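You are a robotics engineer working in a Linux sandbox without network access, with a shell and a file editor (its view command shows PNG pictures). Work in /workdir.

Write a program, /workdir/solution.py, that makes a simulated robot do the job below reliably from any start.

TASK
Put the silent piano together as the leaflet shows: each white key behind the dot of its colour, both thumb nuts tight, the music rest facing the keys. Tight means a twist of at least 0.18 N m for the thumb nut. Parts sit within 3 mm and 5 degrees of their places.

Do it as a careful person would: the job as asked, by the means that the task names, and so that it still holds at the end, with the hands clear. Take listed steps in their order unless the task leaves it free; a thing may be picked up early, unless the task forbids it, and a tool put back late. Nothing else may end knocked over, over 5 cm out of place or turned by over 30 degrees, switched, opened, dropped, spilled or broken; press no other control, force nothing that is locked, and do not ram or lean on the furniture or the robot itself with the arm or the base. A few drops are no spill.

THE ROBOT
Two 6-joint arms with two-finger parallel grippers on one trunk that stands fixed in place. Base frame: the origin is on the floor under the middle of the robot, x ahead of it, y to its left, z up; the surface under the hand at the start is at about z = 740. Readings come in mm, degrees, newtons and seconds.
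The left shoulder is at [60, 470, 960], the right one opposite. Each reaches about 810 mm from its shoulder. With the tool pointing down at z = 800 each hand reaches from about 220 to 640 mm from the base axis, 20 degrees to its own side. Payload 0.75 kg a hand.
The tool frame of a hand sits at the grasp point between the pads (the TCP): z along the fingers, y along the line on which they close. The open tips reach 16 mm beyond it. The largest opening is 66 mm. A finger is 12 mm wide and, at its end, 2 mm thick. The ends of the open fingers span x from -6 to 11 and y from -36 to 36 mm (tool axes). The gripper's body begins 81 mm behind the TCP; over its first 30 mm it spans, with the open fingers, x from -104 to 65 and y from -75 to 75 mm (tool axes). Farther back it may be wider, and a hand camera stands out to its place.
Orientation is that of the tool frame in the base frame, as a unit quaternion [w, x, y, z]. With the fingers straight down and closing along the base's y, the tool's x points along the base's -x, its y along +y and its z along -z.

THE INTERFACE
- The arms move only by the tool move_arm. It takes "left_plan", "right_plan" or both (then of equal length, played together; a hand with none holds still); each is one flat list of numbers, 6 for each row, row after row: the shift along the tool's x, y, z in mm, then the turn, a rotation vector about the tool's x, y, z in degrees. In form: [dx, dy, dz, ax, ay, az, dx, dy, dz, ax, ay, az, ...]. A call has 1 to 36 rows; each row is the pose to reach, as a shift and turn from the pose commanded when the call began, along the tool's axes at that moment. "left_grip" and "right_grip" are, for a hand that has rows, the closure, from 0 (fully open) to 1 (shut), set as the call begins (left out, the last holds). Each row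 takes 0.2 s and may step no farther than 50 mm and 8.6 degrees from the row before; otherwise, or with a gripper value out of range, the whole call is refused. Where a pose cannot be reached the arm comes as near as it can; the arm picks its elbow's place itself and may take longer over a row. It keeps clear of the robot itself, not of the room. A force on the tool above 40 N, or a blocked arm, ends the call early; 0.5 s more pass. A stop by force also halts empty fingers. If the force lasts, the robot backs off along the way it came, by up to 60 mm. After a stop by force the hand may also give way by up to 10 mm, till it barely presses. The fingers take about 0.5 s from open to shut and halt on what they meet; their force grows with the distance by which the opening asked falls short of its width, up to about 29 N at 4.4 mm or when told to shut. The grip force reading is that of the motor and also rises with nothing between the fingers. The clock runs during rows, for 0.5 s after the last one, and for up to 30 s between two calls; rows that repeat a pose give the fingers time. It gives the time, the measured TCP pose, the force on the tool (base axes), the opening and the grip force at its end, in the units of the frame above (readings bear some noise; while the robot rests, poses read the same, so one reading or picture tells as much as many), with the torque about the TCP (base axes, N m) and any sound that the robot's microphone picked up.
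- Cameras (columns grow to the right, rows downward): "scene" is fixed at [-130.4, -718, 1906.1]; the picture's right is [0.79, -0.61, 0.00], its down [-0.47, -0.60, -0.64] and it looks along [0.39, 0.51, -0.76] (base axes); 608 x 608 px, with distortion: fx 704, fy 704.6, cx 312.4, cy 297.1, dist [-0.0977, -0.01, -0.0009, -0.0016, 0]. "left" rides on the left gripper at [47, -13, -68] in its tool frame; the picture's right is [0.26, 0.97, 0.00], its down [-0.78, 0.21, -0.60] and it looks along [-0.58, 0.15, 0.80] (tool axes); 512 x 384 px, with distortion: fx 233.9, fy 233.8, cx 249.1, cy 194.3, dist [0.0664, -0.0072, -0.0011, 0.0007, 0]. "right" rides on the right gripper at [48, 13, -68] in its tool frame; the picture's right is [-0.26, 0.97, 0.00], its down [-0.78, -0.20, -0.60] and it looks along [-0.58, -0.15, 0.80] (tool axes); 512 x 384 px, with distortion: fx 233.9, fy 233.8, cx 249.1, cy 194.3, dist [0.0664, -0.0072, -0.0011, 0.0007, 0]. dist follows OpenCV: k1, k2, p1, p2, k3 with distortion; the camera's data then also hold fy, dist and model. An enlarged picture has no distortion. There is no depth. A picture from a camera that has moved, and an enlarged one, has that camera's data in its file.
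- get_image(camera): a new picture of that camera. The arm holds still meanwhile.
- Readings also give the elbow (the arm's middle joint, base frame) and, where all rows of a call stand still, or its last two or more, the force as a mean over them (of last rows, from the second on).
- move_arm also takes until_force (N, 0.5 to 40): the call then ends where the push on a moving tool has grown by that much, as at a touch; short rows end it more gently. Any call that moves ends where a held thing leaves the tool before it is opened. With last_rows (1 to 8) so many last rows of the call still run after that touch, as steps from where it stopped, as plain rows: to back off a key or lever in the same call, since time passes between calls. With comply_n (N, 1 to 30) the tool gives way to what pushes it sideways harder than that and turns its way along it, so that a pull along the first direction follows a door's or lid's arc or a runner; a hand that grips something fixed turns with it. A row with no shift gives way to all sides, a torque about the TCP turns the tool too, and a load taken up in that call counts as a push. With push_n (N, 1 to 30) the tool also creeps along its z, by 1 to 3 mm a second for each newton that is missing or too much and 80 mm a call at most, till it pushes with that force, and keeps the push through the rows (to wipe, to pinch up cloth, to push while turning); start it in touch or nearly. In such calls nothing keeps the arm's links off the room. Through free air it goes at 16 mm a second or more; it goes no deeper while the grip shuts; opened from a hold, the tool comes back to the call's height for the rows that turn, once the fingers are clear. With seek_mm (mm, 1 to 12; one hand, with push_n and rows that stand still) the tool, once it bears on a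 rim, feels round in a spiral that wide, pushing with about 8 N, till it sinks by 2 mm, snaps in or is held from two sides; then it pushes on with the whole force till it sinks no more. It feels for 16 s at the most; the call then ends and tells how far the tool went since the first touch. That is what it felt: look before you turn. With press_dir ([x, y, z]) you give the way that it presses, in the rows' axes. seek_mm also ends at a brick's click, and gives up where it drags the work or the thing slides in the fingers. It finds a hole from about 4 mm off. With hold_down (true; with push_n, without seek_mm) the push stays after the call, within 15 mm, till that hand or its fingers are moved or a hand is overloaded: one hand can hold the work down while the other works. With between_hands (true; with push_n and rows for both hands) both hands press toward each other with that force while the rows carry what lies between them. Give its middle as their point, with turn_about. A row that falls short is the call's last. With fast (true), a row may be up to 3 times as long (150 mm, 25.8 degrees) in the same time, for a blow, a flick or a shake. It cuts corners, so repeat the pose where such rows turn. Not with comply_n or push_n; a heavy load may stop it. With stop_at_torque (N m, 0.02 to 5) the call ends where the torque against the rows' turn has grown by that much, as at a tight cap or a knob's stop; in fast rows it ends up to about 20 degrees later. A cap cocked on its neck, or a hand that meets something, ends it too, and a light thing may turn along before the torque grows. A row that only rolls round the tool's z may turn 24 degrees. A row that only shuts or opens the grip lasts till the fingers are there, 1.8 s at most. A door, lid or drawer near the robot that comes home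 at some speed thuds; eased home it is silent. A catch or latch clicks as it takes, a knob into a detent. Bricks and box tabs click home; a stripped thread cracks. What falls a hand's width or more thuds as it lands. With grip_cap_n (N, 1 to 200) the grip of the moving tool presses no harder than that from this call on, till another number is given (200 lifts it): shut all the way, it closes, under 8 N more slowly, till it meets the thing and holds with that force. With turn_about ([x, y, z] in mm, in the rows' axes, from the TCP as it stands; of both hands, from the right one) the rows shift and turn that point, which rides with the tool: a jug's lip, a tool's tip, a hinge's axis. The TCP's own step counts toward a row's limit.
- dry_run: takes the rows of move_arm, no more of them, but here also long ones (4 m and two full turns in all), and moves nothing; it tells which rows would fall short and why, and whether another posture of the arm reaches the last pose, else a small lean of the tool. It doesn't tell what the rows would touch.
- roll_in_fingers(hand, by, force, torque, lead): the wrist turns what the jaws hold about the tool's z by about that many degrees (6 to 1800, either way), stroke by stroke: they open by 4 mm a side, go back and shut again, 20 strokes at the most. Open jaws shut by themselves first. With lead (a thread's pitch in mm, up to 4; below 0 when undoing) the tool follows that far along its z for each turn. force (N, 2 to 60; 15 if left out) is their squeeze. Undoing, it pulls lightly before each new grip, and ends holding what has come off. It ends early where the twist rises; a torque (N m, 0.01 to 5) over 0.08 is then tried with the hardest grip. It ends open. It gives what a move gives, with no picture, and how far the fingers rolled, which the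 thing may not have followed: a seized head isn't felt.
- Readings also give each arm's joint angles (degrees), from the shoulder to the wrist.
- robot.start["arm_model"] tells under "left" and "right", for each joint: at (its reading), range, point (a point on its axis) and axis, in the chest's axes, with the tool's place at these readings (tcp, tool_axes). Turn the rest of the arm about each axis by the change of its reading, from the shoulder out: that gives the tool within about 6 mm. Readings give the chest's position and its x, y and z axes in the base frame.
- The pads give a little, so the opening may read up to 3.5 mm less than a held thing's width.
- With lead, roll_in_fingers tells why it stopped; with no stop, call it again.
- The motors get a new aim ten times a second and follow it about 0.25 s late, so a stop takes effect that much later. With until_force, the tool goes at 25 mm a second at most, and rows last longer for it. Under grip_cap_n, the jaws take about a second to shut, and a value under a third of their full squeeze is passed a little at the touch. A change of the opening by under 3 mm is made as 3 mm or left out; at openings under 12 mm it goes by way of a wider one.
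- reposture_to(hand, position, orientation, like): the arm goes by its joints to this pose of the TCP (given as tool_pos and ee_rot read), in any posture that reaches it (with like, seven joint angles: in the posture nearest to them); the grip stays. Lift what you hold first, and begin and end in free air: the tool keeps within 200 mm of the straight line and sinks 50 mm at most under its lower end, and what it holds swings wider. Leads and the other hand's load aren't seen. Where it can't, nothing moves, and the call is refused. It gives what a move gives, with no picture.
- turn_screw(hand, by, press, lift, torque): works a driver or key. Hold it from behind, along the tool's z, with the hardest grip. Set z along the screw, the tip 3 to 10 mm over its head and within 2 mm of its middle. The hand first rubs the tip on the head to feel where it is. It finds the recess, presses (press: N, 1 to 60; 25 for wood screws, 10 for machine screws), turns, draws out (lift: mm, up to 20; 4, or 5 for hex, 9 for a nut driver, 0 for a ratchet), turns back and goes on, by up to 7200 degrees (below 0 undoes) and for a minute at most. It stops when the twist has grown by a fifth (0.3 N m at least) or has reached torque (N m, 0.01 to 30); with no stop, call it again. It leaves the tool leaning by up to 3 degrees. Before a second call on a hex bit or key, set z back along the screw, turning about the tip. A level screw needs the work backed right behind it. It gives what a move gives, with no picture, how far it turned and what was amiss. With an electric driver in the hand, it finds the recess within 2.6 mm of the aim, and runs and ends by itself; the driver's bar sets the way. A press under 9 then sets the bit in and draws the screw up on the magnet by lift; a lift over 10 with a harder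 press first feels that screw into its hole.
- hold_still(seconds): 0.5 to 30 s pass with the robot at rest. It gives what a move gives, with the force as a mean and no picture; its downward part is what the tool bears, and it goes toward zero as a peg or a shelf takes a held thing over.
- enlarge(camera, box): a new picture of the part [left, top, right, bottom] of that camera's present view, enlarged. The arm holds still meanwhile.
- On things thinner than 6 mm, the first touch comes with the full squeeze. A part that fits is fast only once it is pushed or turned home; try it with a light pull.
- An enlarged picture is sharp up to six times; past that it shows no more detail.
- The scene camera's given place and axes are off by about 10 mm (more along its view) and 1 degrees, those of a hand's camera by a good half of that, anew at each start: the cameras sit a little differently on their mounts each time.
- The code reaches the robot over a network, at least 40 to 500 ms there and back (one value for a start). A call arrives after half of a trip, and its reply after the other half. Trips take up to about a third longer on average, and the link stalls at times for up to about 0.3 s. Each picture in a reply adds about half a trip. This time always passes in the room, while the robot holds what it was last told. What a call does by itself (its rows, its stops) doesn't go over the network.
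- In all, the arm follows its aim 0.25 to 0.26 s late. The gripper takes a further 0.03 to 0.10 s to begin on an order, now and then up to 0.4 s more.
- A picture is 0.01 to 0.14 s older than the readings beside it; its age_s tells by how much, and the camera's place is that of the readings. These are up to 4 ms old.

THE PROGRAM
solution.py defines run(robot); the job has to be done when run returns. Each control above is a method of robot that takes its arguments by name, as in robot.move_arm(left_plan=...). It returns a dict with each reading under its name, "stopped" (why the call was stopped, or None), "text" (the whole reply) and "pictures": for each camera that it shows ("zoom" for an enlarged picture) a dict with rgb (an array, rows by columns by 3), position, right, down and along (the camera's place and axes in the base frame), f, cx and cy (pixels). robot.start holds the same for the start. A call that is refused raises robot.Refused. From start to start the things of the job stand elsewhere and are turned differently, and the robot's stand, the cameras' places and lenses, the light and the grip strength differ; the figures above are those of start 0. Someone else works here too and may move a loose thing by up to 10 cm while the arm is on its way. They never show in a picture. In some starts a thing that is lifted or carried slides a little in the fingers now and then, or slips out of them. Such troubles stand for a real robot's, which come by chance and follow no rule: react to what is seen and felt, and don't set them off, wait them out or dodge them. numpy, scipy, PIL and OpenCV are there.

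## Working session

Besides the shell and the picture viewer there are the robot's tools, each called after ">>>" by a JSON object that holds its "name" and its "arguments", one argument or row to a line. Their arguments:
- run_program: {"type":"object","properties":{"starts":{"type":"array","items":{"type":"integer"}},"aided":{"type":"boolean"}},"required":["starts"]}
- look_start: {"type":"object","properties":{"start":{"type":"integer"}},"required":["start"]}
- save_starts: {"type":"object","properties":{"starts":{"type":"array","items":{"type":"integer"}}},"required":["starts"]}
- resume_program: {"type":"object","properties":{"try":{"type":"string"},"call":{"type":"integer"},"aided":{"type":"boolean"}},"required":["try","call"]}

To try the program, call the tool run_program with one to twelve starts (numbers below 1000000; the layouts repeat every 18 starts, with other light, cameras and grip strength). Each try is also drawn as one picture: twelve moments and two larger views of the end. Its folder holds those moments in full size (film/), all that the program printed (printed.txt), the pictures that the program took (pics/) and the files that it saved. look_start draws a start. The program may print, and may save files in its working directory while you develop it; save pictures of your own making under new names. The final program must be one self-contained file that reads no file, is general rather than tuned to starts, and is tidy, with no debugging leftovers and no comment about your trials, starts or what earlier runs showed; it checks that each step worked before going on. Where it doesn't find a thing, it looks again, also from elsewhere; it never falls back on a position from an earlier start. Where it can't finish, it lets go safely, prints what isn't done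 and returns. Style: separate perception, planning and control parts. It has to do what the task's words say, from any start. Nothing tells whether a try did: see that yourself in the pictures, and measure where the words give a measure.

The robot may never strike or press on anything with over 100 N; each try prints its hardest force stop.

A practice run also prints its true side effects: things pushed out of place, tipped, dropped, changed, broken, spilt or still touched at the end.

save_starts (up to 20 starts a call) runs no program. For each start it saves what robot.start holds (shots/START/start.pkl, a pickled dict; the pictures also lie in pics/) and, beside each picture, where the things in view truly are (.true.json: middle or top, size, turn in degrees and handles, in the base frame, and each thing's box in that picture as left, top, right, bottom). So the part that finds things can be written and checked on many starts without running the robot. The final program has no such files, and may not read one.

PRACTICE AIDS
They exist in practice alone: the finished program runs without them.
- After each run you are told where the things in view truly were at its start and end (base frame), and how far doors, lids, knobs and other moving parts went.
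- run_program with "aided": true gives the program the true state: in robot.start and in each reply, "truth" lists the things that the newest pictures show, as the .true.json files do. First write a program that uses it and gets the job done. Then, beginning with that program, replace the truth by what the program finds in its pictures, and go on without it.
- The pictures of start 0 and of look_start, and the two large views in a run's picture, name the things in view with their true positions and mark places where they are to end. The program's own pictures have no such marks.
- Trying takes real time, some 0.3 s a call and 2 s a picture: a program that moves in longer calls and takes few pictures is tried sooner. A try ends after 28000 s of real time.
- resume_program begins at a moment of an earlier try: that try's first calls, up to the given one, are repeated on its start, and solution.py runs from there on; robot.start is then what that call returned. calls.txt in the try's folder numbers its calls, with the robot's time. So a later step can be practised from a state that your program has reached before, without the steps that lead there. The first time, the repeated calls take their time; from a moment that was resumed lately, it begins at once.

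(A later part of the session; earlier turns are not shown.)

```bash
cd /workdir && sed -n 1,260p src/d_scene.py
```

```text
# ======================================================================
# Perception: calibrating the arms, and keeping track of the parts
# ======================================================================

class Calibration:
    """Finds the arms' errors from repeated sightings of parts that lie still on the table."""

    PRIOR = np.array([0.5, 0.5, 0.5, 1.4, 1.6, 2.0, 4.0, 5.0, 4.0, 0.4, 0.4, 0.4, 2.0, 2.0, 2.5, 0.3, 0.5, 0.1])
    MODEL_ERROR = spread_of(0.3, 0.3, 0.5, 0.2, 0.2, 0.1)
    PLANAR = [0, 1, 5]

    def __init__(self, chains):
        self.chains, self.landmarks, self.sightings = chains, [], []
        self.covariance = np.diag(np.tile(self.PRIOR, 2) ** 2)

    def new_landmark(self, T):
        self.landmarks.append(level(T))
        self.covariance = np.pad(self.covariance, (0, 3))
        self.covariance[-3:, -3:] = spread_of(30, 30, 10)
        return len(self.landmarks) - 1

    def add(self, picture, landmark, fit):
        values, axes = np.linalg.eigh(fit.information)
        values = np.maximum(values, 1e-6)
        noise = axes @ np.diag(1 / values) @ axes.T + self.MODEL_ERROR
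        seen = inverse(picture.pose) @ fit.pose
        offset = axes @ (axes.T @ fit.gradient / values)
        self.sightings.append((picture.hand, picture.q, landmark, seen, np.linalg.inv(np.linalg.cholesky(noise)), offset))

    def slopes(self, hand, q, T, landmark=None):
        """How a thing at T seems to move, in its own axes, with each unknown."""
        chain, first = self.chains[hand], 18 * HANDS.index(hand)
        slopes = np.zeros((6, len(self.covariance)))
        slopes[:, first:first + 18] = -adjoint(inverse(T) @ chain.camera(q)) @ chain.sensitivity(q)
        if landmark is not None:
            slopes[self.PLANAR, 36 + 3 * landmark + np.arange(3)] = 1
        return slopes

    def spread(self, hand, q, T, landmark=None):
        slopes = self.slopes(hand, q, T, landmark)
        return slopes @ self.covariance @ slopes.T

    def doubt(self, hand):
        """The standard deviation (mm) of a camera's place on its hand, the worst way."""
        first = 18 * HANDS.index(hand) + 6
        return np.sqrt(np.linalg.eigvalsh(self.covariance[first:first + 3, first:first + 3])[-1])

    def solve(self):
        stiffness = np.r_[np.tile(self.PRIOR, 2), np.full(3 * len(self.landmarks), 50.0)] ** -2
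        for round_ in range(4):
            errors = np.concatenate([self.chains[hand].errors for hand in HANDS])
            normal, pull = np.diag(stiffness), stiffness * np.pad(errors, (0, len(stiffness) - 36))
            for hand, q, landmark, seen, root, offset in self.sightings:
                T = self.landmarks[landmark]
                miss = root @ (to_vector(inverse(self.chains[hand].camera(q) @ seen) @ T) + offset)
                slopes = root @ self.slopes(hand, q, T, landmark)
                weight = 1 / (1 + miss @ miss / 12) if round_ else 1.0
                normal += weight * slopes.T @ slopes
                pull += weight * slopes.T @ miss
            self.covariance = np.linalg.inv(normal)
            step = -self.covariance @ pull
            for hand, change in zip(HANDS, step[:36].reshape(2, 18)):
                self.chains[hand].errors += change
            for index, (x, y, yaw) in enumerate(step[36:].reshape(-1, 3)):
                self.landmarks[index] = self.landmarks[index] @ shift(x, y) @ turn("z", yaw)


Lie = namedtuple("Lie", "pose shape template")


class Part:
    """A thing of the kit. `pose` is None while it is not known where it is."""

    def __init__(self, name, kind, shape, grasps=(), note=None):
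        self.name, self.kind, self.note, self.shape, self.template = name, kind, note, shape, Template(shape)
        self.grasps = [grasp for grasp in grasps if not shape.contains(apply(grasp.hold, hand_points(grasp.opening)[1]), 4).any()]
        self.failures, self.relays, self.misses = Counter(), 0, 0
        self.pose = self.last_pose = self.landmark = None
        self.holder = self.grasp = self.in_hand = self.seat = self.stud = None

    @cached_property
    def lies(self):
        """The ways in which the part may come to rest after a fall."""
        poses = self.shape.lies()[:2 if self.kind == "nut" else None]
        return [Lie(T, shape, Template(shape)) for T, shape in zip(poses, map(self.shape.moved, poses))]

    def nearest_lie(self, up):
        """The way of lying that comes nearest to having this direction of the part up."""
        return max(self.lies, key=lambda lie: lie.pose[2, :3] @ up)

    def touch(self, grasp):
        """The hold that has the shut fingertips on the part's face, over the place of a grasp."""
        tips = apply(grasp.hold @ PAD, (0, 0, 0))
        depth = cast([(self.shape, np.eye(4))], tips + 1e3 * grasp.outward, -1e3 * grasp.outward[None])[0][0]
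        return pose(1e3 * (1 - min(depth, 1)) * grasp.outward) @ grasp.hold

    def loose(self):
        return self.pose is not None and not (self.holder or self.seat or self.stud)

    def flat(self):
        """Whether it stands on the table the right way up."""
        return stands_flat(self.pose)

    def lose(self):
        self.last_pose = self.last_pose if self.pose is None else self.pose
        self.pose = self.holder = None

    def covers(self, points, margin=0.0):
        """Which points lie over the part, seen from above."""
        local = apply(inverse(self.pose), points) - self.shape.middle
        return (np.abs(local[..., :2]) < self.shape.extent[:2] + margin).all(-1)


class TableMap:
    """Where the table top is, and what stands tall behind the bed (the leaflet)."""

    CELL = 5.0
    XS, YS = np.arange(100.0, 1000.0, CELL), np.arange(-850.0, 850.0, CELL)
    CELLS = grid(XS, YS, [TABLE_Z])

    def __init__(self, pictures, scene):
        bare = np.zeros(len(self.CELLS), bool)
        for picture in pictures:
            picture.pose = scene.chains[picture.hand].camera(picture.q)
            bare |= (picture.odds()[TABLE][picture.cells(picture.pixels_of(self.CELLS))] > 0.5) \
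                & (np.linalg.norm(self.CELLS - picture.pose[:3, 3], axis=1) < 750)
        bare = cv2.morphologyEx(self.image(bare), cv2.MORPH_OPEN, np.ones((3, 3), np.uint8))
        parts = self.image(np.any([part.covers(self.CELLS, 18) for part in scene.parts if part.pose is not None], axis=0))
        _, labels = cv2.connectedComponents(bare | parts)
        patch = np.isin(labels, labels[parts > 0])
        top = np.zeros_like(bare)
        cv2.fillConvexPoly(top, cv2.convexHull(cv2.findNonZero(bare * patch)), 1)
        self.inland = self.CELL * (cv2.distanceTransform(top, cv2.DIST_L2, 3) - cv2.distanceTransform(1 - top, cv2.DIST_L2, 3))
        behind = self.CELLS - scene.bed.pose[:3, 3]
        unexplained = self.image((behind[:, 0] > 130) & (np.abs(behind[:, 1]) < 380)) & (1 - (bare | parts))
        tall = cv2.morphologyEx(unexplained, cv2.MORPH_OPEN, np.ones((9, 9), np.uint8))
        self.heights = np.minimum(5 * self.CELL * cv2.distanceTransform(tall, cv2.DIST_L2, 3), 450)

    def image(self, cells):
        return cells.reshape(len(self.XS), len(self.YS)).astype(np.uint8)

    def from_edge(self, points):
        """How far inside the table's edge points lie."""
        i = np.clip((points[..., 0] - self.XS[0]) / self.CELL + 0.5, 0, len(self.XS) - 1).astype(int)
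        j = np.clip((points[..., 1] - self.YS[0]) / self.CELL + 0.5, 0, len(self.YS) - 1).astype(int)
        return self.inland[i, j]


class Scene:
    """What is known of the table and the parts on it."""

    AT_REST = spread_of(2.0, 2.0, 0.7, 0.25, 0.25, 1.0)
    NUDGED = spread_of(7.0, 7.0, 0.7, 0.25, 0.25, 4.0)
    ROUGH = spread_of(3.0, 4.0, 0.1, 0.1, 0.1, 2.0)
    IN_FINGERS = spread_of(3.0, 1.0, 2.5, 1.0, 4.0, 1.0)
    SLIPS = (shift(), turn("y", 6), turn("y", -6), shift(x=5), shift(x=-5), shift(z=4), turn("y", 14), turn("y", -14))
    ON_PINS = spread_of(0.3, 0.3, 3.0, 1.5, 0.5, 0.15)
    ON_STUD = spread_of(0.5, 0.5, 1.0, 0.3, 0.3, 0.1)
    PERCHED = spread_of(3.0, 3.0, 5.0, 8.0, 3.0, 2.0)
    OFFERED = spread_of(3.0, 3.0, 3.0, 1.5, 1.5, 1.5)
    FALLEN = spread_of(4.0, 3.0, 0.7, 1.0, 0.5, 2.0)

    def __init__(self, chains):
        self.chains, self.calibration, self.table = chains, Calibration(chains), None
        self.bed, self.rail = Part("key bed", "bed", bed_shape()), Part("key rail", "rail", rail_shape(), rail_grasps())
        self.white_keys = [Part(f"{name} key", "white", white_key_shape(note), white_key_grasps(note), note)
                           for note, name in enumerate(DOT_NAMES)]
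        self.parts = [self.bed, *self.white_keys]
        self.parts += [Part("black key", "black", black_key_shape(), black_key_grasps()) for _ in BLACK_PINS]
        self.parts += [self.rail]
        self.parts += [Part("thumb nut", "nut", nut_shape(), nut_grasps()) for _ in range(2)]
        self.parts += [Part("music rest", "rest", rest_shape(), rest_grasps())]
        self.seats, self.hints = seats_on_bed(), []

    def missing(self):
        return [part for part in self.parts if part.pose is None]

    def held(self):
        return next((part for part in self.parts if part.holder), None)

    def open_seats(self, part):
        taken = [other.seat or other.stud for other in self.parts]
        return [seat for seat in self.seats if (seat.kind, seat.note) == (part.kind, part.note) and seat not in taken]

    def bodies(self, without=None):
        return [(part.shape, part.pose) for part in self.parts
                if part is not without and part.pose is not None and part.seat is None]

    def obstacles(self):
        """What the hands have to keep clear of; a lost part counts as lying where it was."""
        places = ((part, part.last_pose if part.pose is None else part.pose) for part in self.parts)
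        return [(part, T) for part, T in places if T is not None and not (part.holder or part.seat)]

    def join(self, part, seat):
        """Count a part as seated: from now on it is a piece of the bed's shape."""
        part.seat, part.stud, self.bed.misses = seat, None, 0
        self.bed.shape = bed_shape([other for other in self.parts if other.seat])
        self.bed.template = Template(self.bed.shape)

    # ----- from afar -----

    def track(self, picture, part, spread):
        """Fit a part near where it is thought to be. Returns the fit if it is good, and
        whether the picture shows that the part is gone."""
        if part.template.support(picture, part.pose)[0].max() < 0.3:
            return None, False
        blur = np.sqrt(spread[0, 0] + spread[1, 1] + 4 * spread[5, 5])
        start = part.template.polish(picture, part.pose, spread) if blur > 4 else None
        fit = Fit(picture, part.shape, part.pose, spread, self.bodies(part), start)
        shown, agreement = part.template.support(picture, fit.pose)
        if fit.share > 0.55 and agreement > 0.2:
            return fit, False
        return None, shown.mean() > 0.5 and len(fit.edges.ids) > 25 and fit.share < 0.35 and agreement < 0

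    def explained(self, model, T):
        """Whether a part at T would lie largely where known parts are."""
        spots = apply(T, model.template.points[model.template.materials != TABLE])
        return sum(part.covers(spots, 3).mean() for part in self.parts if part.loose()) > 0.35

    def forget_twins(self):
        """Two parts that turn out to lie at one place were one part, seen twice: look for both anew."""
        pairs = combinations([part for part in self.parts if part.loose() and part.flat()], 2)
        for twins in [(a, b) for a, b in pairs if a.kind == b.kind and gap(a.pose, b.pose)[0] < 9]:
            for part in twins:
                part.pose = part.last_pose = None

    def next_hint(self):
        """The corners of the likeliest thing that was glimpsed and is still unexplained."""
        kinds = [part.kind for part in self.missing()]
        self.hints = [(count, model, T) for count, model, T in self.hints if model.kind in kinds and not self.explained(model, T)]
        if not self.hints:
            return None
        _, model, T = max(self.hints, key=lambda hint: hint[0])
        self.hints = [hint for hint in self.hints if gap(hint[2], T)[0] > 25]
        return apply(T, model.shape.middle + model.shape.extent * grid((-1, 0, 1), (-1, 0, 1), (-1, 1)))

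    def likelihood(self, points):
        """How likely a missing part is to lie at each point: near where it was, else around the bed."""
        centre = (self.bed.last_pose if self.bed.pose is None else self.bed.pose)[:3, 3]
        odds = np.exp(-(((points - centre) / (330, 650, np.inf)) ** 2).sum(1))
        for part in self.missing():
            if part.last_pose is not None:
                odds += 30 * np.exp(-(((points - apply(part.last_pose, part.shape.middle)) / (120, 120, np.inf)) ** 2).sum(1))
        return odds

    def still_open(self, picture, points):
        """How much doubt a picture leaves about what lies at each point."""
        pixels = picture.pixels_of(points)
        shown = picture.shows(pixels, 12) & (np.linalg.norm(points - picture.pose[:3, 3], axis=1) < 500)
        busy = cv2.blur(np.float32(picture.odds()[IVORY:].max(0) > 0.3), (17, 17))[picture.cells(pixels)] > 0.15
        known = np.any([part.covers(points, 15) for part in self.parts if part.loose()] or [shown & False], axis=0)
        return np.where(shown, np.where(busy & ~known, 0.65, 0.2), 1.0)

    def identify(self, picture, model, guess):
        """Fit a part like `model` near a guess. Returns the fit and, for a white key, its note if that shows:
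        of the one that the dot names and those of like hue, the one whose shape fits best."""
        spread = self.ROUGH * (4 if model is self.bed else 1) + self.calibration.spread(picture.hand, picture.q, guess)
        start = model.template.polish(picture, guess, spread)
```

```bash
cd /workdir && sed -n 260,500p src/d_scene.py
```

```text
        start = model.template.polish(picture, guess, spread)
        note = dot_colour(picture, start) if model.kind == "white" else None
        rivals = [model] if note is None else [self.white_keys[(note + step) % 8] for step in (0, -1, 1)]
        fits = {part: Fit(picture, part.shape, guess, 4 * spread, self.bodies(part), start) for part in rivals}
        best = max(fits, key=lambda part: fits[part].merit() * (1.0 if part is rivals[0] else 0.8))
        return fits[best], None if note is None else best.note

    def discover(self, picture, kind):
        """Look all over a picture for the missing parts of a kind; yields each with its fit.

        What looks right but isn't shown well enough is noted as a hint for the next view,
        and so is the former place of a white key that turns up elsewhere.
        """
        missing = [part for part in self.missing() if part.kind == kind]
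        known = [part for part in self.parts if part.loose()]

        def free(places):
            near = np.linalg.norm(places - picture.pose[:3, 3], axis=1) < 620
            return near & ~np.any([part.covers(places) for part in known] or [~near], axis=0)

        model = self.white_keys[1] if kind == "white" else missing[0]
        guesses = model.template.candidates(picture, model.template.on_table(picture, free), len(missing) + (5 if kind == "rest" else 2))
        sightings = [self.identify(picture, model, guess) for guess in guesses if not self.explained(model, guess)]
        for fit, note in sorted(sightings, key=lambda sighting: -sighting[0].credit()):
            waiting = [part for part in missing if part.pose is None]
            if not waiting or self.explained(model, fit.pose):
                continue
            part = next((part for part in waiting + [key for key in self.white_keys if key in known and note is not None]
                         if part.note == note), None)
            shown, agreement = (part or model).template.support(picture, fit.pose)
            if part and fit.pinned and fit.share > 0.58 and agreement > 0.3 and shown.min() > 0.3 and shown.mean() > 0.45:
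                self.hints += [(fit.count, part, part.pose)] * (part in known)
                part.pose = fit.pose
                yield part, fit
            elif fit.count > 30 and fit.share > 0.4 and agreement > 0.5:
                self.hints.append((fit.count, model, fit.pose))

    def study(self, picture):
        """Use a picture of the untouched table to calibrate the arms and to find the parts."""
        calibration = self.calibration
        for kinds in (("bed",), STEPS):
            self.place(picture)
            for part in [part for part in self.parts if part.kind in kinds and part.pose is not None]:
                spread = calibration.spread(picture.hand, picture.q, part.pose, part.landmark)
                fit, gone = self.track(picture, part, 2 * spread + self.AT_REST / 4)
                if fit:
                    calibration.add(picture, part.landmark, fit)
                elif gone:
                    part.lose()
            for kind in kinds:
                if any(part.kind == kind for part in self.missing()) and (kind == "bed" or self.bed.pose is not None):
                    for part, fit in self.discover(picture, kind):
                        part.landmark = calibration.new_landmark(fit.pose)
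                        calibration.add(picture, part.landmark, fit)
            calibration.solve()
        self.place(picture)

    def place(self, picture):
        """Bring the parts and a picture's camera up to date with the calibration."""
        for part in self.parts:
            if part.pose is not None:
                part.pose = self.calibration.landmarks[part.landmark]
        self.forget_twins()
        picture.place(self.chains[picture.hand], int(4 + 3 * self.calibration.doubt(picture.hand)))

    def watch(self, picture, but=None):
        """Check the loose parts that a picture shows; tells whether one of them is gone."""
        missing = self.missing()
        for part in [part for part in self.parts if part.loose() and part.flat() and part is not but]:
            fit, gone = self.track(picture, part, self.AT_REST)
            if gone:
                part.lose()
            elif fit and fit.pinned and but is None:
                part.pose = level(fit.pose)
        return self.missing() != missing

    def review(self, picture):
        """Use a picture, once the arms are calibrated, to see what has moved and what was missing."""
        self.watch(picture)
        self.forget_twins()
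        for kind in ("bed",) + STEPS:
            for part in [part for part in self.missing() if part.kind == kind]:
                if part.pose is None and (kind == "bed" or part.last_pose is None):
                    list(self.discover(picture, kind))
                elif part.pose is None and self.bed.pose is not None:
                    self.find_again(picture, part)

    def find_again(self, picture, part):
        """Look for a lost part, which may lie any way up: on the table, on other things or on its pins."""
        news, relief, guesses = picture.news(self.bodies()), Relief(self, without=[part]), []

        def near(places):
            return np.linalg.norm(places - picture.pose[:3, 3], axis=1) < 620

        for lie in part.lies:
            last = part.last_pose @ inverse(lie.pose)
            for batches, spread in ((lie.template.on_table(news, near), self.FALLEN), (relief.draped(lie.shape, last), self.PERCHED)):
                guesses += [(lie, T, spread) for T in lie.template.candidates(news, batches, 2)]
        fits = [self.fit_lying(picture, news, part, *guess) for guess in guesses]
        fits = [fit for fit in fits if self.plausible(picture, news, part, fit)]
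        if fits:
            fits += self.fits_any_way_up(picture, news, part, max(fits, key=Fit.credit).pose)
        fits += self.fits_on_pins(picture, part, part.last_pose)
        fit = max((fit for fit in fits if self.plausible(picture, news, part, fit)), key=Fit.credit, default=None)
        if fit is not None and fit.share > 0.65 and part.template.support(picture, fit.pose)[0].min() > 0.5:
            part.pose = fit.pose
        elif fit is not None:
            self.hints.append((fit.count, part, fit.pose))

    def fits_on_pins(self, picture, part, T):
        """Fits of a part on the pins of the seats near T. Few edges show there, so a clean fit counts for more."""
        guesses = [(seat, seat.nearest(self.bed.pose, T)) for seat in self.open_seats(part)]
        fits = [self.close_fit(picture, part, raised(guess, share * seat.depth), self.ON_PINS)
                for seat, guess in guesses if gap(guess, T)[0] < 60 for share in (0, 0.4, 0.8)]
        for fit in fits:
            fit.prior = 2.6 if fit.share > 0.8 else 1.0
        return fits

    def fit_lying(self, picture, news, part, lie, T, spread):
        """Fit a part that lies in a certain way, with that way's axes within `spread` of T."""
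        start, to_part = lie.template.polish(news, T, spread), adjoint(inverse(lie.pose))
        fit = self.close_fit(picture, part, T @ lie.pose, to_part @ spread @ to_part.T, start @ lie.pose)
        fit.prior = (1.0 if lie is part.lies[0] else 0.87) * (0.92 if spread is self.PERCHED else 1.0)
        return fit

    def fits_any_way_up(self, picture, news, part, T):
        """Fits of a part in all its ways of lying, at about the place that the pose T gives it."""
        axes = T @ inverse(part.nearest_lie(T[2, :3]).pose)
        places = [(axes, self.PERCHED)] + [(level(axes), self.NUDGED)] * int(axes[2, 3] < TABLE_Z + 12)
        return [self.fit_lying(picture, news, part, lie, *place) for lie in part.lies for place in places]

    def plausible(self, picture, news, part, fit):
        """Whether a fit shows a lost part rather than something known."""
        lie = part.nearest_lie(fit.pose[2, :3])
        T = fit.pose @ inverse(lie.pose)
        inside = apply(T, lie.template.points[lie.template.materials != TABLE] - 5 * UP)
        overlap = max((shape.contains(apply(inverse(at), inside), 0).mean() for shape, at in self.bodies()), default=0)
        ends = part.shape.middle + part.shape.extent * np.array([(0, -1, 0), (0, 1, 0)])
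        double = any(np.abs(picture.pixels_of(apply(other.pose, ends)) - picture.pixels_of(apply(fit.pose, ends))).max() < 9
                     for other in self.parts if other.loose() and other.kind == part.kind)
        dotted = part.kind == "white" and lie is part.lies[0]
        least_agreement = -0.2 if fit.count > 60 and fit.share > 0.85 else 0.3
        return fit.pinned and fit.count > 18 and fit.share > 0.45 and overlap < 0.3 and not double \
            and lie.template.support(news, T)[1] > least_agreement \
            and not (dotted and dot_colour(picture, fit.pose) not in (None, part.note))

    def pinned_seat(self, part):
        """The seat whose pins a loose part has in its holes, if there is one."""
        for seat in self.open_seats(part):
            offsets = seat.offsets(self.bed.pose, part.pose)
            if np.abs(offsets[:, :2]).max() < 2 and offsets[:, 2].max() < seat.depth - 4 and lean_of(part.pose) < 15:
                return seat
        return None

    # ----- from close by -----

    def close_fit(self, picture, part, guess, spread, start=None):
        return Fit(picture, part.shape, guess, spread, self.bodies(part), start, (8.0, 4.0, 2.0, 1.5))

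    def refit(self, picture, part, guess, spread, start=None):
        """A close fit if it is a good one, else None."""
        fit = self.close_fit(picture, part, guess, spread, start)
        return fit if fit.count >= 25 and fit.share > 0.5 else None

    def confirm(self, picture, part):
        """Sharpen the pose of a part that lies still; it is lost if the picture shows that it isn't there."""
        fit = self.refit(picture, part, level(part.pose), self.AT_REST) if part.flat() else None
        if fit is None or fit.share < 0.85:
            unmoved = self.close_fit(picture, part, part.pose, self.AT_REST)
            others = [unmoved, *self.fits_any_way_up(picture, picture, part, part.pose), *self.fits_on_pins(picture, part, part.pose)]
            fit = max((other for other in others if other.share > 0.55 and other.merit() > (1.1 * fit.merit() if fit else 18)),
                      key=Fit.credit, default=fit)
            if fit is None and (len(unmoved.edges.ids) > 45 or unmoved.share < 0.4):
                part.lose()
                raise Trouble(f"the {part.name} isn't where it was")
        part.pose = part.pose if fit is None else fit.pose

    def sight_offered(self, picture, part):
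        """Sharpen the pose of a part in one hand as the other hand's camera sees it."""
        lie = part.nearest_lie(apply(inverse(part.pose), picture.pose[:3, 3]))
        fit = max(self.close_fit(picture, part, part.pose, self.OFFERED),
                  self.fit_lying(picture, picture, part, lie, part.pose @ inverse(lie.pose), self.OFFERED), key=Fit.merit)
        if fit.count >= 25 and fit.share > 0.5:
            part.pose = fit.pose

    def follow_bed(self, picture):
        """Follow the bed, which the work shifts a little, as far as a picture shows it."""
        bed, guess = self.bed, level(self.bed.pose)
        fit = self.close_fit(picture, bed, guess, self.AT_REST)
        if fit.share < 0.5 and len(fit.edges.ids) > 70:
            nudged = self.close_fit(picture, bed, guess, self.NUDGED, bed.template.polish(picture, guess, self.NUDGED))
            if nudged.share > 0.45 and nudged.merit() > 1.5 * fit.merit():
                fit = nudged
            elif fit.share < 0.3 and not bed.misses:
                bed.misses += 1
                bed.lose()
                raise Trouble("the key bed isn't where it was")
        if fit.count >= 25 and fit.share > 0.4:
            bed.pose = fit.pose

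    def measure_hold(self, picture, part):
        """See how a part lies in the fingers; it counts as lying as before unless the picture shows otherwise."""
        tool = self.chains[picture.hand].tool(picture.q)
        guess, to_part = tool @ part.in_hand, adjoint(inverse(part.in_hand) @ PAD)
        spread = to_part @ self.IN_FINGERS @ to_part.T
        fit = self.refit(picture, part, guess, spread / 12)
        for slip in self.SLIPS:
            if fit is None or fit.share < 0.88:
                other = self.refit(picture, part, guess, spread, tool @ PAD @ slip @ inverse(PAD) @ part.in_hand)
                if other and other.merit() > (1.1 * fit.merit() + 4 if fit else 30):
                    fit = other
        part.pose = guess if fit is None else fit.pose
        part.in_hand = inverse(tool) @ part.pose

    def above_seat(self, picture, part, seat):
        """How far a part that was let go stands above its seat at its highest hole; None if it isn't seen on its pins."""
        self.follow_bed(picture)
        guess = seat.nearest(self.bed.pose, part.pose)
        fits = [self.close_fit(picture, part, guess, self.ON_PINS, raised(guess, share * seat.depth)) for share in (0, 0.3, 0.6)]
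        fits = [fit for fit in fits if fit.count >= 14 and fit.share > (0.5 if fit.count >= 25 else 0.85)]
        if not fits:
            return None
        part.pose = max(fits, key=Fit.merit).pose
        return seat.offsets(self.bed.pose, part.pose)[:, 2].max()

    def height_on_stud(self, picture, nut, height):
        """How high a nut, thought to be about `height` above its seat, rides on its stud; None if it doesn't show there."""
        nut.pose = raised(self.bed.pose @ nut.stud.pose, height)
        self.follow_bed(picture)
        nut.pose = raised(self.bed.pose @ nut.stud.pose, height)
        fit = self.refit(picture, nut, nut.pose, self.ON_STUD)
        if fit is None:
            return None
        nut.pose = fit.pose
        return nut.stud.offsets(self.bed.pose, nut.pose)[0, 2]
```

```bash
cd /workdir && cat src/b_parts.py
```

```text
# ======================================================================
# The parts: their shapes, colours and places on the bed
# ======================================================================

TABLE, IVORY, WOOD, EBONY, WALNUT, FELT, BRASS, STEEL, LEAD, HOLE, BORE, UNKNOWN, DOT = range(13)
DOT_NAMES = ("red", "orange", "yellow", "green", "teal", "blue", "purple", "pink")
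COLOURS = np.array([
    (100, 122, 141), (214, 215, 213), (186, 163, 115), (56, 56, 54), (108, 85, 67), (152, 73, 75),
    (175, 145, 60), (185, 186, 186), (132, 133, 132), (30, 22, 15), (105, 82, 48), (100, 100, 100),
    (170, 82, 80), (212, 148, 90), (218, 203, 100), (90, 145, 92), (76, 148, 150), (72, 104, 164),
    (122, 94, 156), (212, 158, 176)], np.float32)

TABLE_Z = 740.0
PIN_X = np.r_[-30.8 - 13.99 * np.arange(4, -1, -1), -23.5 + 94 / 7 * (np.arange(7) + 0.5), 82.25]
WHITE_PINS, BLACK_PINS = (0, 2, 4, 5, 7, 9, 11, 12), (1, 3, 6, 8, 10)
PIN_Y, PIN_PITCH, PIN_SHOULDER, PIN_TOP = 20.0, 74.0, 39.6, 41.5
KEY_SEAT, KEY_HEIGHT = 23.5, 15.0
STUD_X, STUD_Y, STUD_TOP, RAIL_SEAT, RAIL_HEIGHT = 109.0, 43.0, 65.0, 43.0, 14.0
PEG_X, PEG_TOP = 55.0, 23.6
NUT_SIZE, NUT_HEIGHT = 25.5, 14.0
DOT_Y = -114.0
STEPS = ("white", "black", "rail", "nut", "rest")


def level(T):
    """The nearest pose that stands flat on the table."""
    return shift(*T[:2, 3], TABLE_Z) @ turn("z", yaw_of(T))


def stands_flat(T):
    return lean_of(T) < 4 and abs(T[2, 3] - TABLE_Z) < 5


class Solid:
    """A box or an upright cylinder of one material.

    One of a seated part has a `play`, how far (mm) it may lie from its place; its lower edges are lost in shadow.
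    """

    def __init__(self, frame, half, material, round=False, edges=True, bevel=0.0, play=0.0):
        self.frame, self.from_part = frame, inverse(frame)
        self.half, self.material = np.asarray(half, float), material
        self.round, self.edges, self.bevel, self.play = round, edges, bevel, play

    def moved(self, T, play):
        return Solid(T @ self.frame, self.half, self.material, self.round, self.edges, self.bevel, play)

    def corners(self):
        return apply(self.frame, grid((-1, 1), (-1, 1), (-1, 1)) * self.half)

    def outline(self):
        """Points on the edges, in units of the half sizes, and the edges' directions there."""
        if not self.edges:
            return np.zeros((0, 3)), np.zeros((0, 3))
        if self.round:
            a = np.linspace(0, 2 * np.pi, max(20, int(self.half[0] * 4)), endpoint=False)
            return np.c_[np.cos(a), np.sin(a), np.ones_like(a)], np.c_[-np.sin(a), np.cos(a), 0 * a]
        points, tangents = [], []
        for axis in range(3):
            steps = np.linspace(-1, 1, int(self.half[axis] / 0.7) + 1)[1:-1]
            points.append(np.roll(grid((-1, 1), (-1, 1), steps), axis + 1, axis=1))
            tangents.append(np.tile(np.eye(3)[axis], (len(points[-1]), 1)))
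        lit = (np.concatenate(points)[:, 2] > -1) | (self.play == 0)
        return np.concatenate(points)[lit], np.concatenate(tangents)[lit]


def box(x, y, z, material, edges=True, bevel=0.0):
    low, high = np.array([x, y, z], float).T
    return Solid(pose((low + high) / 2), np.abs(high - low) / 2, material, False, edges, bevel)


def post(x, y, z, diameter, material, edges=True):
    return Solid(shift(x, y, sum(z) / 2), (diameter / 2, diameter / 2, (z[1] - z[0]) / 2), material, True, edges)


def disc(x, y, z, diameter, material):
    return post(x, y, (z - 0.5, z + 0.05), diameter, material)


class Shape:
    """A rigid body made of solids, with the points of its edges."""

    def __init__(self, solids):
        self.solids = solids
        points, tangents, outward, traits = [], [], [], []
        for solid in solids:
            at, along = solid.outline()
            points.append(apply(solid.frame, at * solid.half))
            tangents.append(along @ solid.frame[:3, :3].T)
            outward.append((at * (1 - np.abs(along))) @ solid.frame[:3, :3].T)
            size = 2 * solid.half[0] if solid.round else 99.0
            traits.append(np.tile((size, solid.bevel, solid.play), (len(at), 1)))
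        self.points, self.tangents, self.outward = map(np.concatenate, (points, tangents, outward))
        self.sizes, self.bevels, plays = np.concatenate(traits).T
        self.plays = np.maximum(plays, self.bevels * np.where(self.points[:, 2] < 0.1, 0.8, 0.35))
        corners = np.concatenate([solid.corners() for solid in solids])
        self.low, self.high = corners.min(0), corners.max(0)
        self.middle, self.extent = (self.high + self.low) / 2, (self.high - self.low) / 2

    def contains(self, points, margin):
        return np.any([(np.abs(apply(solid.from_part, points)) < solid.half + margin).all(-1) for solid in self.solids], axis=0)

    def moved(self, T):
        return Shape([solid.moved(T, solid.play) for solid in self.solids])

    def padded(self, x, y):
        """The bounding box, with so much room added at its sides."""
        return Shape([box(*np.c_[self.low - (x, y, 0), self.high + (x, y, 0)], UNKNOWN, False)])

    def lies(self):
        """The poses in which the shape can rest on a flat top, upright first, in axes that
        have their origin under its centre and their x along it."""
        centre = np.average([solid.frame[:3, 3] for solid in self.solids], 0, [solid.half.prod() for solid in self.solids])
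        faces = ConvexHull(np.concatenate([solid.corners() for solid in self.solids])).equations
        depths, along, lies = -faces @ np.r_[centre, 1], np.eye(3)[self.extent[:2].argmax()], {}
        for roll in range(0, 360, 45):
            up = Rotation.from_rotvec(np.radians(roll) * along).apply(UP)
            for _ in range(6):
                face = np.argmin(faces[:, :3] @ up / depths)
                up = -faces[face, :3]
            across = unit(np.cross(up, along))
            rotation = np.array([np.cross(across, up), across, up])
            lies.setdefault(tuple(np.round(3 * up)), pose(depths[face] * UP - rotation @ centre, rotation))
        return list(lies.values())


def bed_shape(seated=()):
    """The key bed with the `seated` parts: x runs to the player's right, y from the dots to the back."""
    inner = (-95.5, 95.5)
    solids = [box((-122, 122), (-140, 140), (0, 10.5), WALNUT, bevel=1.5),
              box(inner, (-140, -117), (0, 22), WALNUT, bevel=1.5),
              box(inner, (-102, -84), (10.5, 14.3), FELT)]
    for y in ((15, 25), (88, 126)):
        solids += [box(inner, y, (10.5, KEY_SEAT - 1.5), WALNUT, False), box(inner, y, (KEY_SEAT - 1.5, KEY_SEAT), FELT)]
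    for side in (-1, 1):
        cheek = (side * 95.5, side * 122)
        solids += [box(cheek, (-140, 27), (0, 31.4), WALNUT, bevel=1.5),
                   box(cheek, (27, 140), (0, RAIL_SEAT), WALNUT, bevel=1.5),
                   post(side * STUD_X, STUD_Y, (RAIL_SEAT, STUD_TOP), 6, UNKNOWN, False)]
    solids += [disc((i - 3.5) * 23.5, -128.3, 22, 17, DOT + i) for i in range(8)]
    solids += [solid.moved(part.seat.pose, part.seat.play) for part in seated for solid in part.shape.solids]
    keyed = [part.seat.pose[0, 3] for part in seated if part.kind in ("white", "black")]
    for x, y in product(PIN_X, (PIN_Y, PIN_Y + PIN_PITCH)):
        solids.append(post(x, y, (KEY_SEAT, PIN_SHOULDER), 4.4, BORE) if x in keyed
                      else post(x, y, (KEY_SEAT, PIN_TOP), 4, UNKNOWN, False))
    return Shape(solids)


def head_offset(note):
    return (note - 3.5) * 23.5 - PIN_X[WHITE_PINS[note]]


def stem_width(note):
    return 13.4 if note < 3 else 12.7 if note < 7 else 22.5


def key_tail(width):
    """The wooden half of a key, whose origin is under its front hole."""
    return [box((-width / 2, width / 2), (-8, 111), (0, KEY_HEIGHT), WOOD, bevel=0.4),
            disc(0, 0, KEY_HEIGHT, 4.6, BORE), disc(0, PIN_PITCH, KEY_HEIGHT, 4.6, BORE),
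            disc(0, 91, KEY_HEIGHT, 9.1, LEAD), disc(0, 103, KEY_HEIGHT, 9.1, LEAD)]


def white_key_shape(note):
    width, head = stem_width(note), head_offset(note)
    return Shape(key_tail(width) + [
        box((-width / 2, width / 2), (-87, -8), (0, KEY_HEIGHT), IVORY, bevel=0.4),
        box((head - 11.25, head + 11.25), (-134, -87), (0, KEY_HEIGHT), IVORY, bevel=0.4),
        disc(head, DOT_Y, KEY_HEIGHT, 16.9, DOT + note)])


def black_key_shape():
    return Shape(key_tail(12.4) + [box((-6.2, 6.2), (-85, -8), (0, KEY_HEIGHT), EBONY),
                                   box((-5.1, 5.1), (-80, -8), (KEY_HEIGHT, 26), EBONY)])


def rail_shape():
    solids = [box((-122, 122), (-14, 14), (0, RAIL_HEIGHT), WALNUT, bevel=1.0)]
    for side in (-1, 1):
        solids += [disc(side * STUD_X, 0, RAIL_HEIGHT, 7.7, HOLE),
                   post(side * PEG_X, 0, (RAIL_HEIGHT, PEG_TOP), 6, HOLE, False), disc(side * PEG_X, 0, PEG_TOP, 3.5, BRASS)]
    return Shape(solids)


def nut_shape():
    return Shape([post(0, 0, (0, NUT_HEIGHT), NUT_SIZE, BRASS), disc(0, 0, NUT_HEIGHT, 6.2, HOLE)])


def rest_shape():
    """The music rest, whose origin is midway between its holes; its ledge faces -y."""
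    return Shape([box((-72, 72), (-12, 16), (0, 10), WOOD, bevel=0.8),
                  box((-70, 70), (10.5, 15.5), (10, 85.5), WOOD, bevel=0.8)]
                 + [disc(side * PEG_X, 0, 10, 7, BORE) for side in (-1, 1)])


class Seat:
    """A place on the bed for a part whose `holes` go `depth` mm down over pins; `turns` fit equally well."""

    def __init__(self, kind, position, holes, depth, turns=(0,), note=None, play=0.5):
        self.kind, self.note, self.pose, self.depth, self.play = kind, note, pose(position), depth, play
        self.holes, self.turns = np.array(holes, float), np.stack([turn("z", yaw) for yaw in turns])

    def poses(self, bed):
        return bed @ self.pose @ self.turns

    def nearest(self, bed, T):
        return max(self.poses(bed), key=lambda goal: goal[:3, 0] @ T[:3, 0])

    def offsets(self, bed, T):
        """How far each hole of a part at T lies from its place."""
        return apply(inverse(self.nearest(bed, T)) @ T, self.holes) - self.holes


def seats_on_bed():
    key_holes, key_depth = [(0, 0, 0), (0, PIN_PITCH, 0)], PIN_TOP - KEY_SEAT
    rail_top = RAIL_SEAT + RAIL_HEIGHT
    return [*(Seat("white", (PIN_X[pin], PIN_Y, KEY_SEAT), key_holes, key_depth, note=note)
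              for note, pin in enumerate(WHITE_PINS)),
            *(Seat("black", (PIN_X[pin], PIN_Y, KEY_SEAT), key_holes, key_depth) for pin in BLACK_PINS),
            Seat("rail", (0, STUD_Y, RAIL_SEAT), [(-STUD_X, 0, 0), (STUD_X, 0, 0)], STUD_TOP - RAIL_SEAT, (0, 180), play=2.0),
            *(Seat("nut", (x, STUD_Y, rail_top), [(0, 0, 0)], STUD_TOP - rail_top, range(0, 360, 15))
              for x in (-STUD_X, STUD_X)),
            Seat("rest", (0, STUD_Y, rail_top), [(-PEG_X, 0, 0), (PEG_X, 0, 0)], PEG_TOP - RAIL_HEIGHT, play=1.5)]


def finger_corners(opening):
    """For each finger, in the tool's axes, the corners of a hull around it."""
    levels = (((-1.5, 8.5), (0, 2), 16), ((-20, 20), (3.5, 18), -25), ((-27, 24), (5, 23), -42),
              ((-27, 22), (5, 30), -45), ((-27, 22), (5, 36), -53), ((-27, 22), (5, 36), -60))
    section = [(x, y, z) for xs, ys, z in levels for x in xs for y in ys]
    return [(np.array(section, float) + (0, opening / 2, 0)) * (1, side, 1) for side in (-1, 1)]


def carriage_corners(opening):
    """The corners of the slides that carry the fingers."""
    return [grid((-45, -5), side * (opening / 2 + np.array([12, 70])), (-58, -44)) for side in (-1, 1)]


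@lru_cache
def hand_points(opening):
    """Points on the hand in the tool's axes: those on the fingers' ends, and all the others."""
    ends, others = [], []
    for corners in finger_corners(opening):
        levels = corners.reshape(-1, 4, 3)
        for fraction in np.r_[0:0.6:0.075, 0.75, 1.0]:
            a, b, c, d = levels[0] + fraction * (levels[1] - levels[0])
            ring = np.concatenate([np.linspace(a, c, 5), np.linspace(b, d, 5)])
            (ends if fraction < 0.6 else others).append(ring)
        others.append(levels[2])
    others += [grid((-25, 0, 22), np.linspace(-78, 78, 12), [-66]),
               grid((45, 65), (-26, 0, 26), [-62]),
               grid((-45, -60, -75, -90, -105), np.linspace(-33, 33, 5), [-88]),
               grid([-120], (-33, 0, 33), [-112])]
    return np.concatenate(ends), np.concatenate(others)


PAD = shift(3.6, 0, 15.5)


@lru_cache
def hand_bulk():
    """Points all through the room that a hand takes up with its wrist."""
    return np.concatenate([*hand_points(40), *carriage_corners(40),
                           grid(np.linspace(-104, 65, 9), np.linspace(-75, 75, 8), np.linspace(-85, -205, 7))])


def hands_apart(first, second):
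    """Whether two hands at these tool poses keep clear of each other."""
    distances, _ = KDTree(hand_bulk()).query(apply(inverse(first) @ second, hand_bulk()), distance_upper_bound=26)
    return np.isinf(distances).all()


class Grasp:
    """A way to hold a part: `hold` is the tool's pose in the part's axes. Only an `exact` one serves to seat it.

    The tips' place and the angles are given in `frame`, whose z points out of the face that the hand comes from.
    """

    def __init__(self, tips, yaw, tilt, width, cost, pad=PAD, exact=True, frame=None):
        hold = pointing(tips, yaw, tilt) @ inverse(pad)
        hold[2, 3] += tips[2] - apply(hold @ PAD, [(-4.7, 0, 0), (4.7, 0, 0)])[:, 2].min()
        self.rescue, frame = frame is not None, shift() if frame is None else frame
        self.hold, self.outward, self.quarter_turns = frame @ hold, frame[:3, 2], round(lean_of(frame) / 90)
        self.tilt, self.width, self.cost, self.exact = tilt, width, cost, exact
        self.opening, self.release = max(width + 13, 24.0), max(width + 7, 16.0)

    def tool(self, T, back=0.0):
        """The tool's pose for a part at T, drawn back from it by so much."""
        return T @ pose(back * self.outward) @ self.hold


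def rescue_grasps(middle, width, height, sides=(0, 90, 180, 270)):
    """Holds from all sides on a fallen part, at a cross-section whose `middle` has x along the part."""
    grasps, outboard = [], middle[:3, 0] @ middle[:3, 3]
    for side, yaw, tilt in product(sides, (0, 180), (-25, 0, 18, 33)):
        across, deep = (height, width) if side % 180 else (width, height)
        cost = abs(tilt - 10) / 50 + max(outboard * (-1 if yaw else 1) - 30, 0) / 40
        grasps += [Grasp((0, 0, deep / 2 - bite), yaw, tilt, across, cost + 2 * (bite < 6), exact=False, frame=middle @ turn("x", side))
                   for bite in (min(deep - 4, 12), 5.5)]
    return grasps


def key_rescues(sections):
    return [grasp for y, width, height in sections
            for grasp in rescue_grasps(shift(0, y, height / 2) @ turn("z", 90), width, height)]


def key_grasps(width, height, stations):
    return [Grasp((0, y, height), yaw, tilt, width, abs(y - 38) / 80 + abs(tilt - 20) / 50 + 0.4 * (yaw < 0))
            for y in stations for yaw in (90, -90) for tilt in (-25, -12, 0, 12, 22, 30, 38)]


def white_key_grasps(note):
    head = [Grasp((head_offset(note), -100, 8.5), yaw, tilt, 22.5, 2.5) for yaw in (90, -90) for tilt in (-25, 0, 22, 35)]
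    return key_grasps(stem_width(note), 8.5, (-68, -52, -36, -20, 22, 38, 54, 92)) + head \
        + key_rescues([(y, stem_width(note), KEY_HEIGHT) for y in (-65, -35, 20, 50, 90)])


@lru_cache
def black_key_grasps():
    return key_grasps(12.4, 9.5, (-72, -56, -40, -24, 22, 38, 54, 92)) \
        + key_rescues([(y, 12.4, 26.0 if y < 0 else KEY_HEIGHT) for y in (-62, -28, 22, 55, 92)])


def rail_grasps():
    by_peg = [Grasp((x, 0, RAIL_HEIGHT + 1.5), yaw, tilt, 6.0, 4.0, exact=False)
              for x in (-PEG_X, PEG_X) for yaw in (90, -90) for tilt in (-12, 0, 12)]
    fallen = [grasp for x in (-88, -25, 25, 88) for grasp in rescue_grasps(shift(x, 0, RAIL_HEIGHT / 2), 28.0, RAIL_HEIGHT)]
    return by_peg + fallen + [Grasp((x, 0, 3.0), yaw, tilt, 28.0, (x / 50) ** 2 + abs(tilt - 15) / 50)
                     for x in range(-80, 81, 20) for yaw in (0, 180) for tilt in (-25, -12, 0, 12, 22, 30, 38)]


def rest_grasps():
    by_ledge = [grasp for x in (-62, -30, 30, 62) for grasp in rescue_grasps(shift(x, 2, 5), 28.0, 10.0, [90])]
    return by_ledge + [Grasp((x, 13, 66), yaw, tilt, 5.0, abs(x) / 100 + abs(tilt - 15) / 50)
            for x in (-55, -28, 0, 28, 55) for yaw in (0, 180) for tilt in (-30, -15, 0, 15, 30, 42, 52)]


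@lru_cache
def nut_grasps():
    """An upright hand has the nut on its roll axis; a leaning one has it across the middle of the pads."""
    return [Grasp((0, 0, 3.5), yaw, -tilt, NUT_SIZE, tilt / 6 + bool(tilt), PAD @ shift(z=-2) if tilt else shift(z=15.5))
            for yaw in range(0, 360, 30) for tilt in (0, 8, 14, 20, 26, 32, 37)]
```

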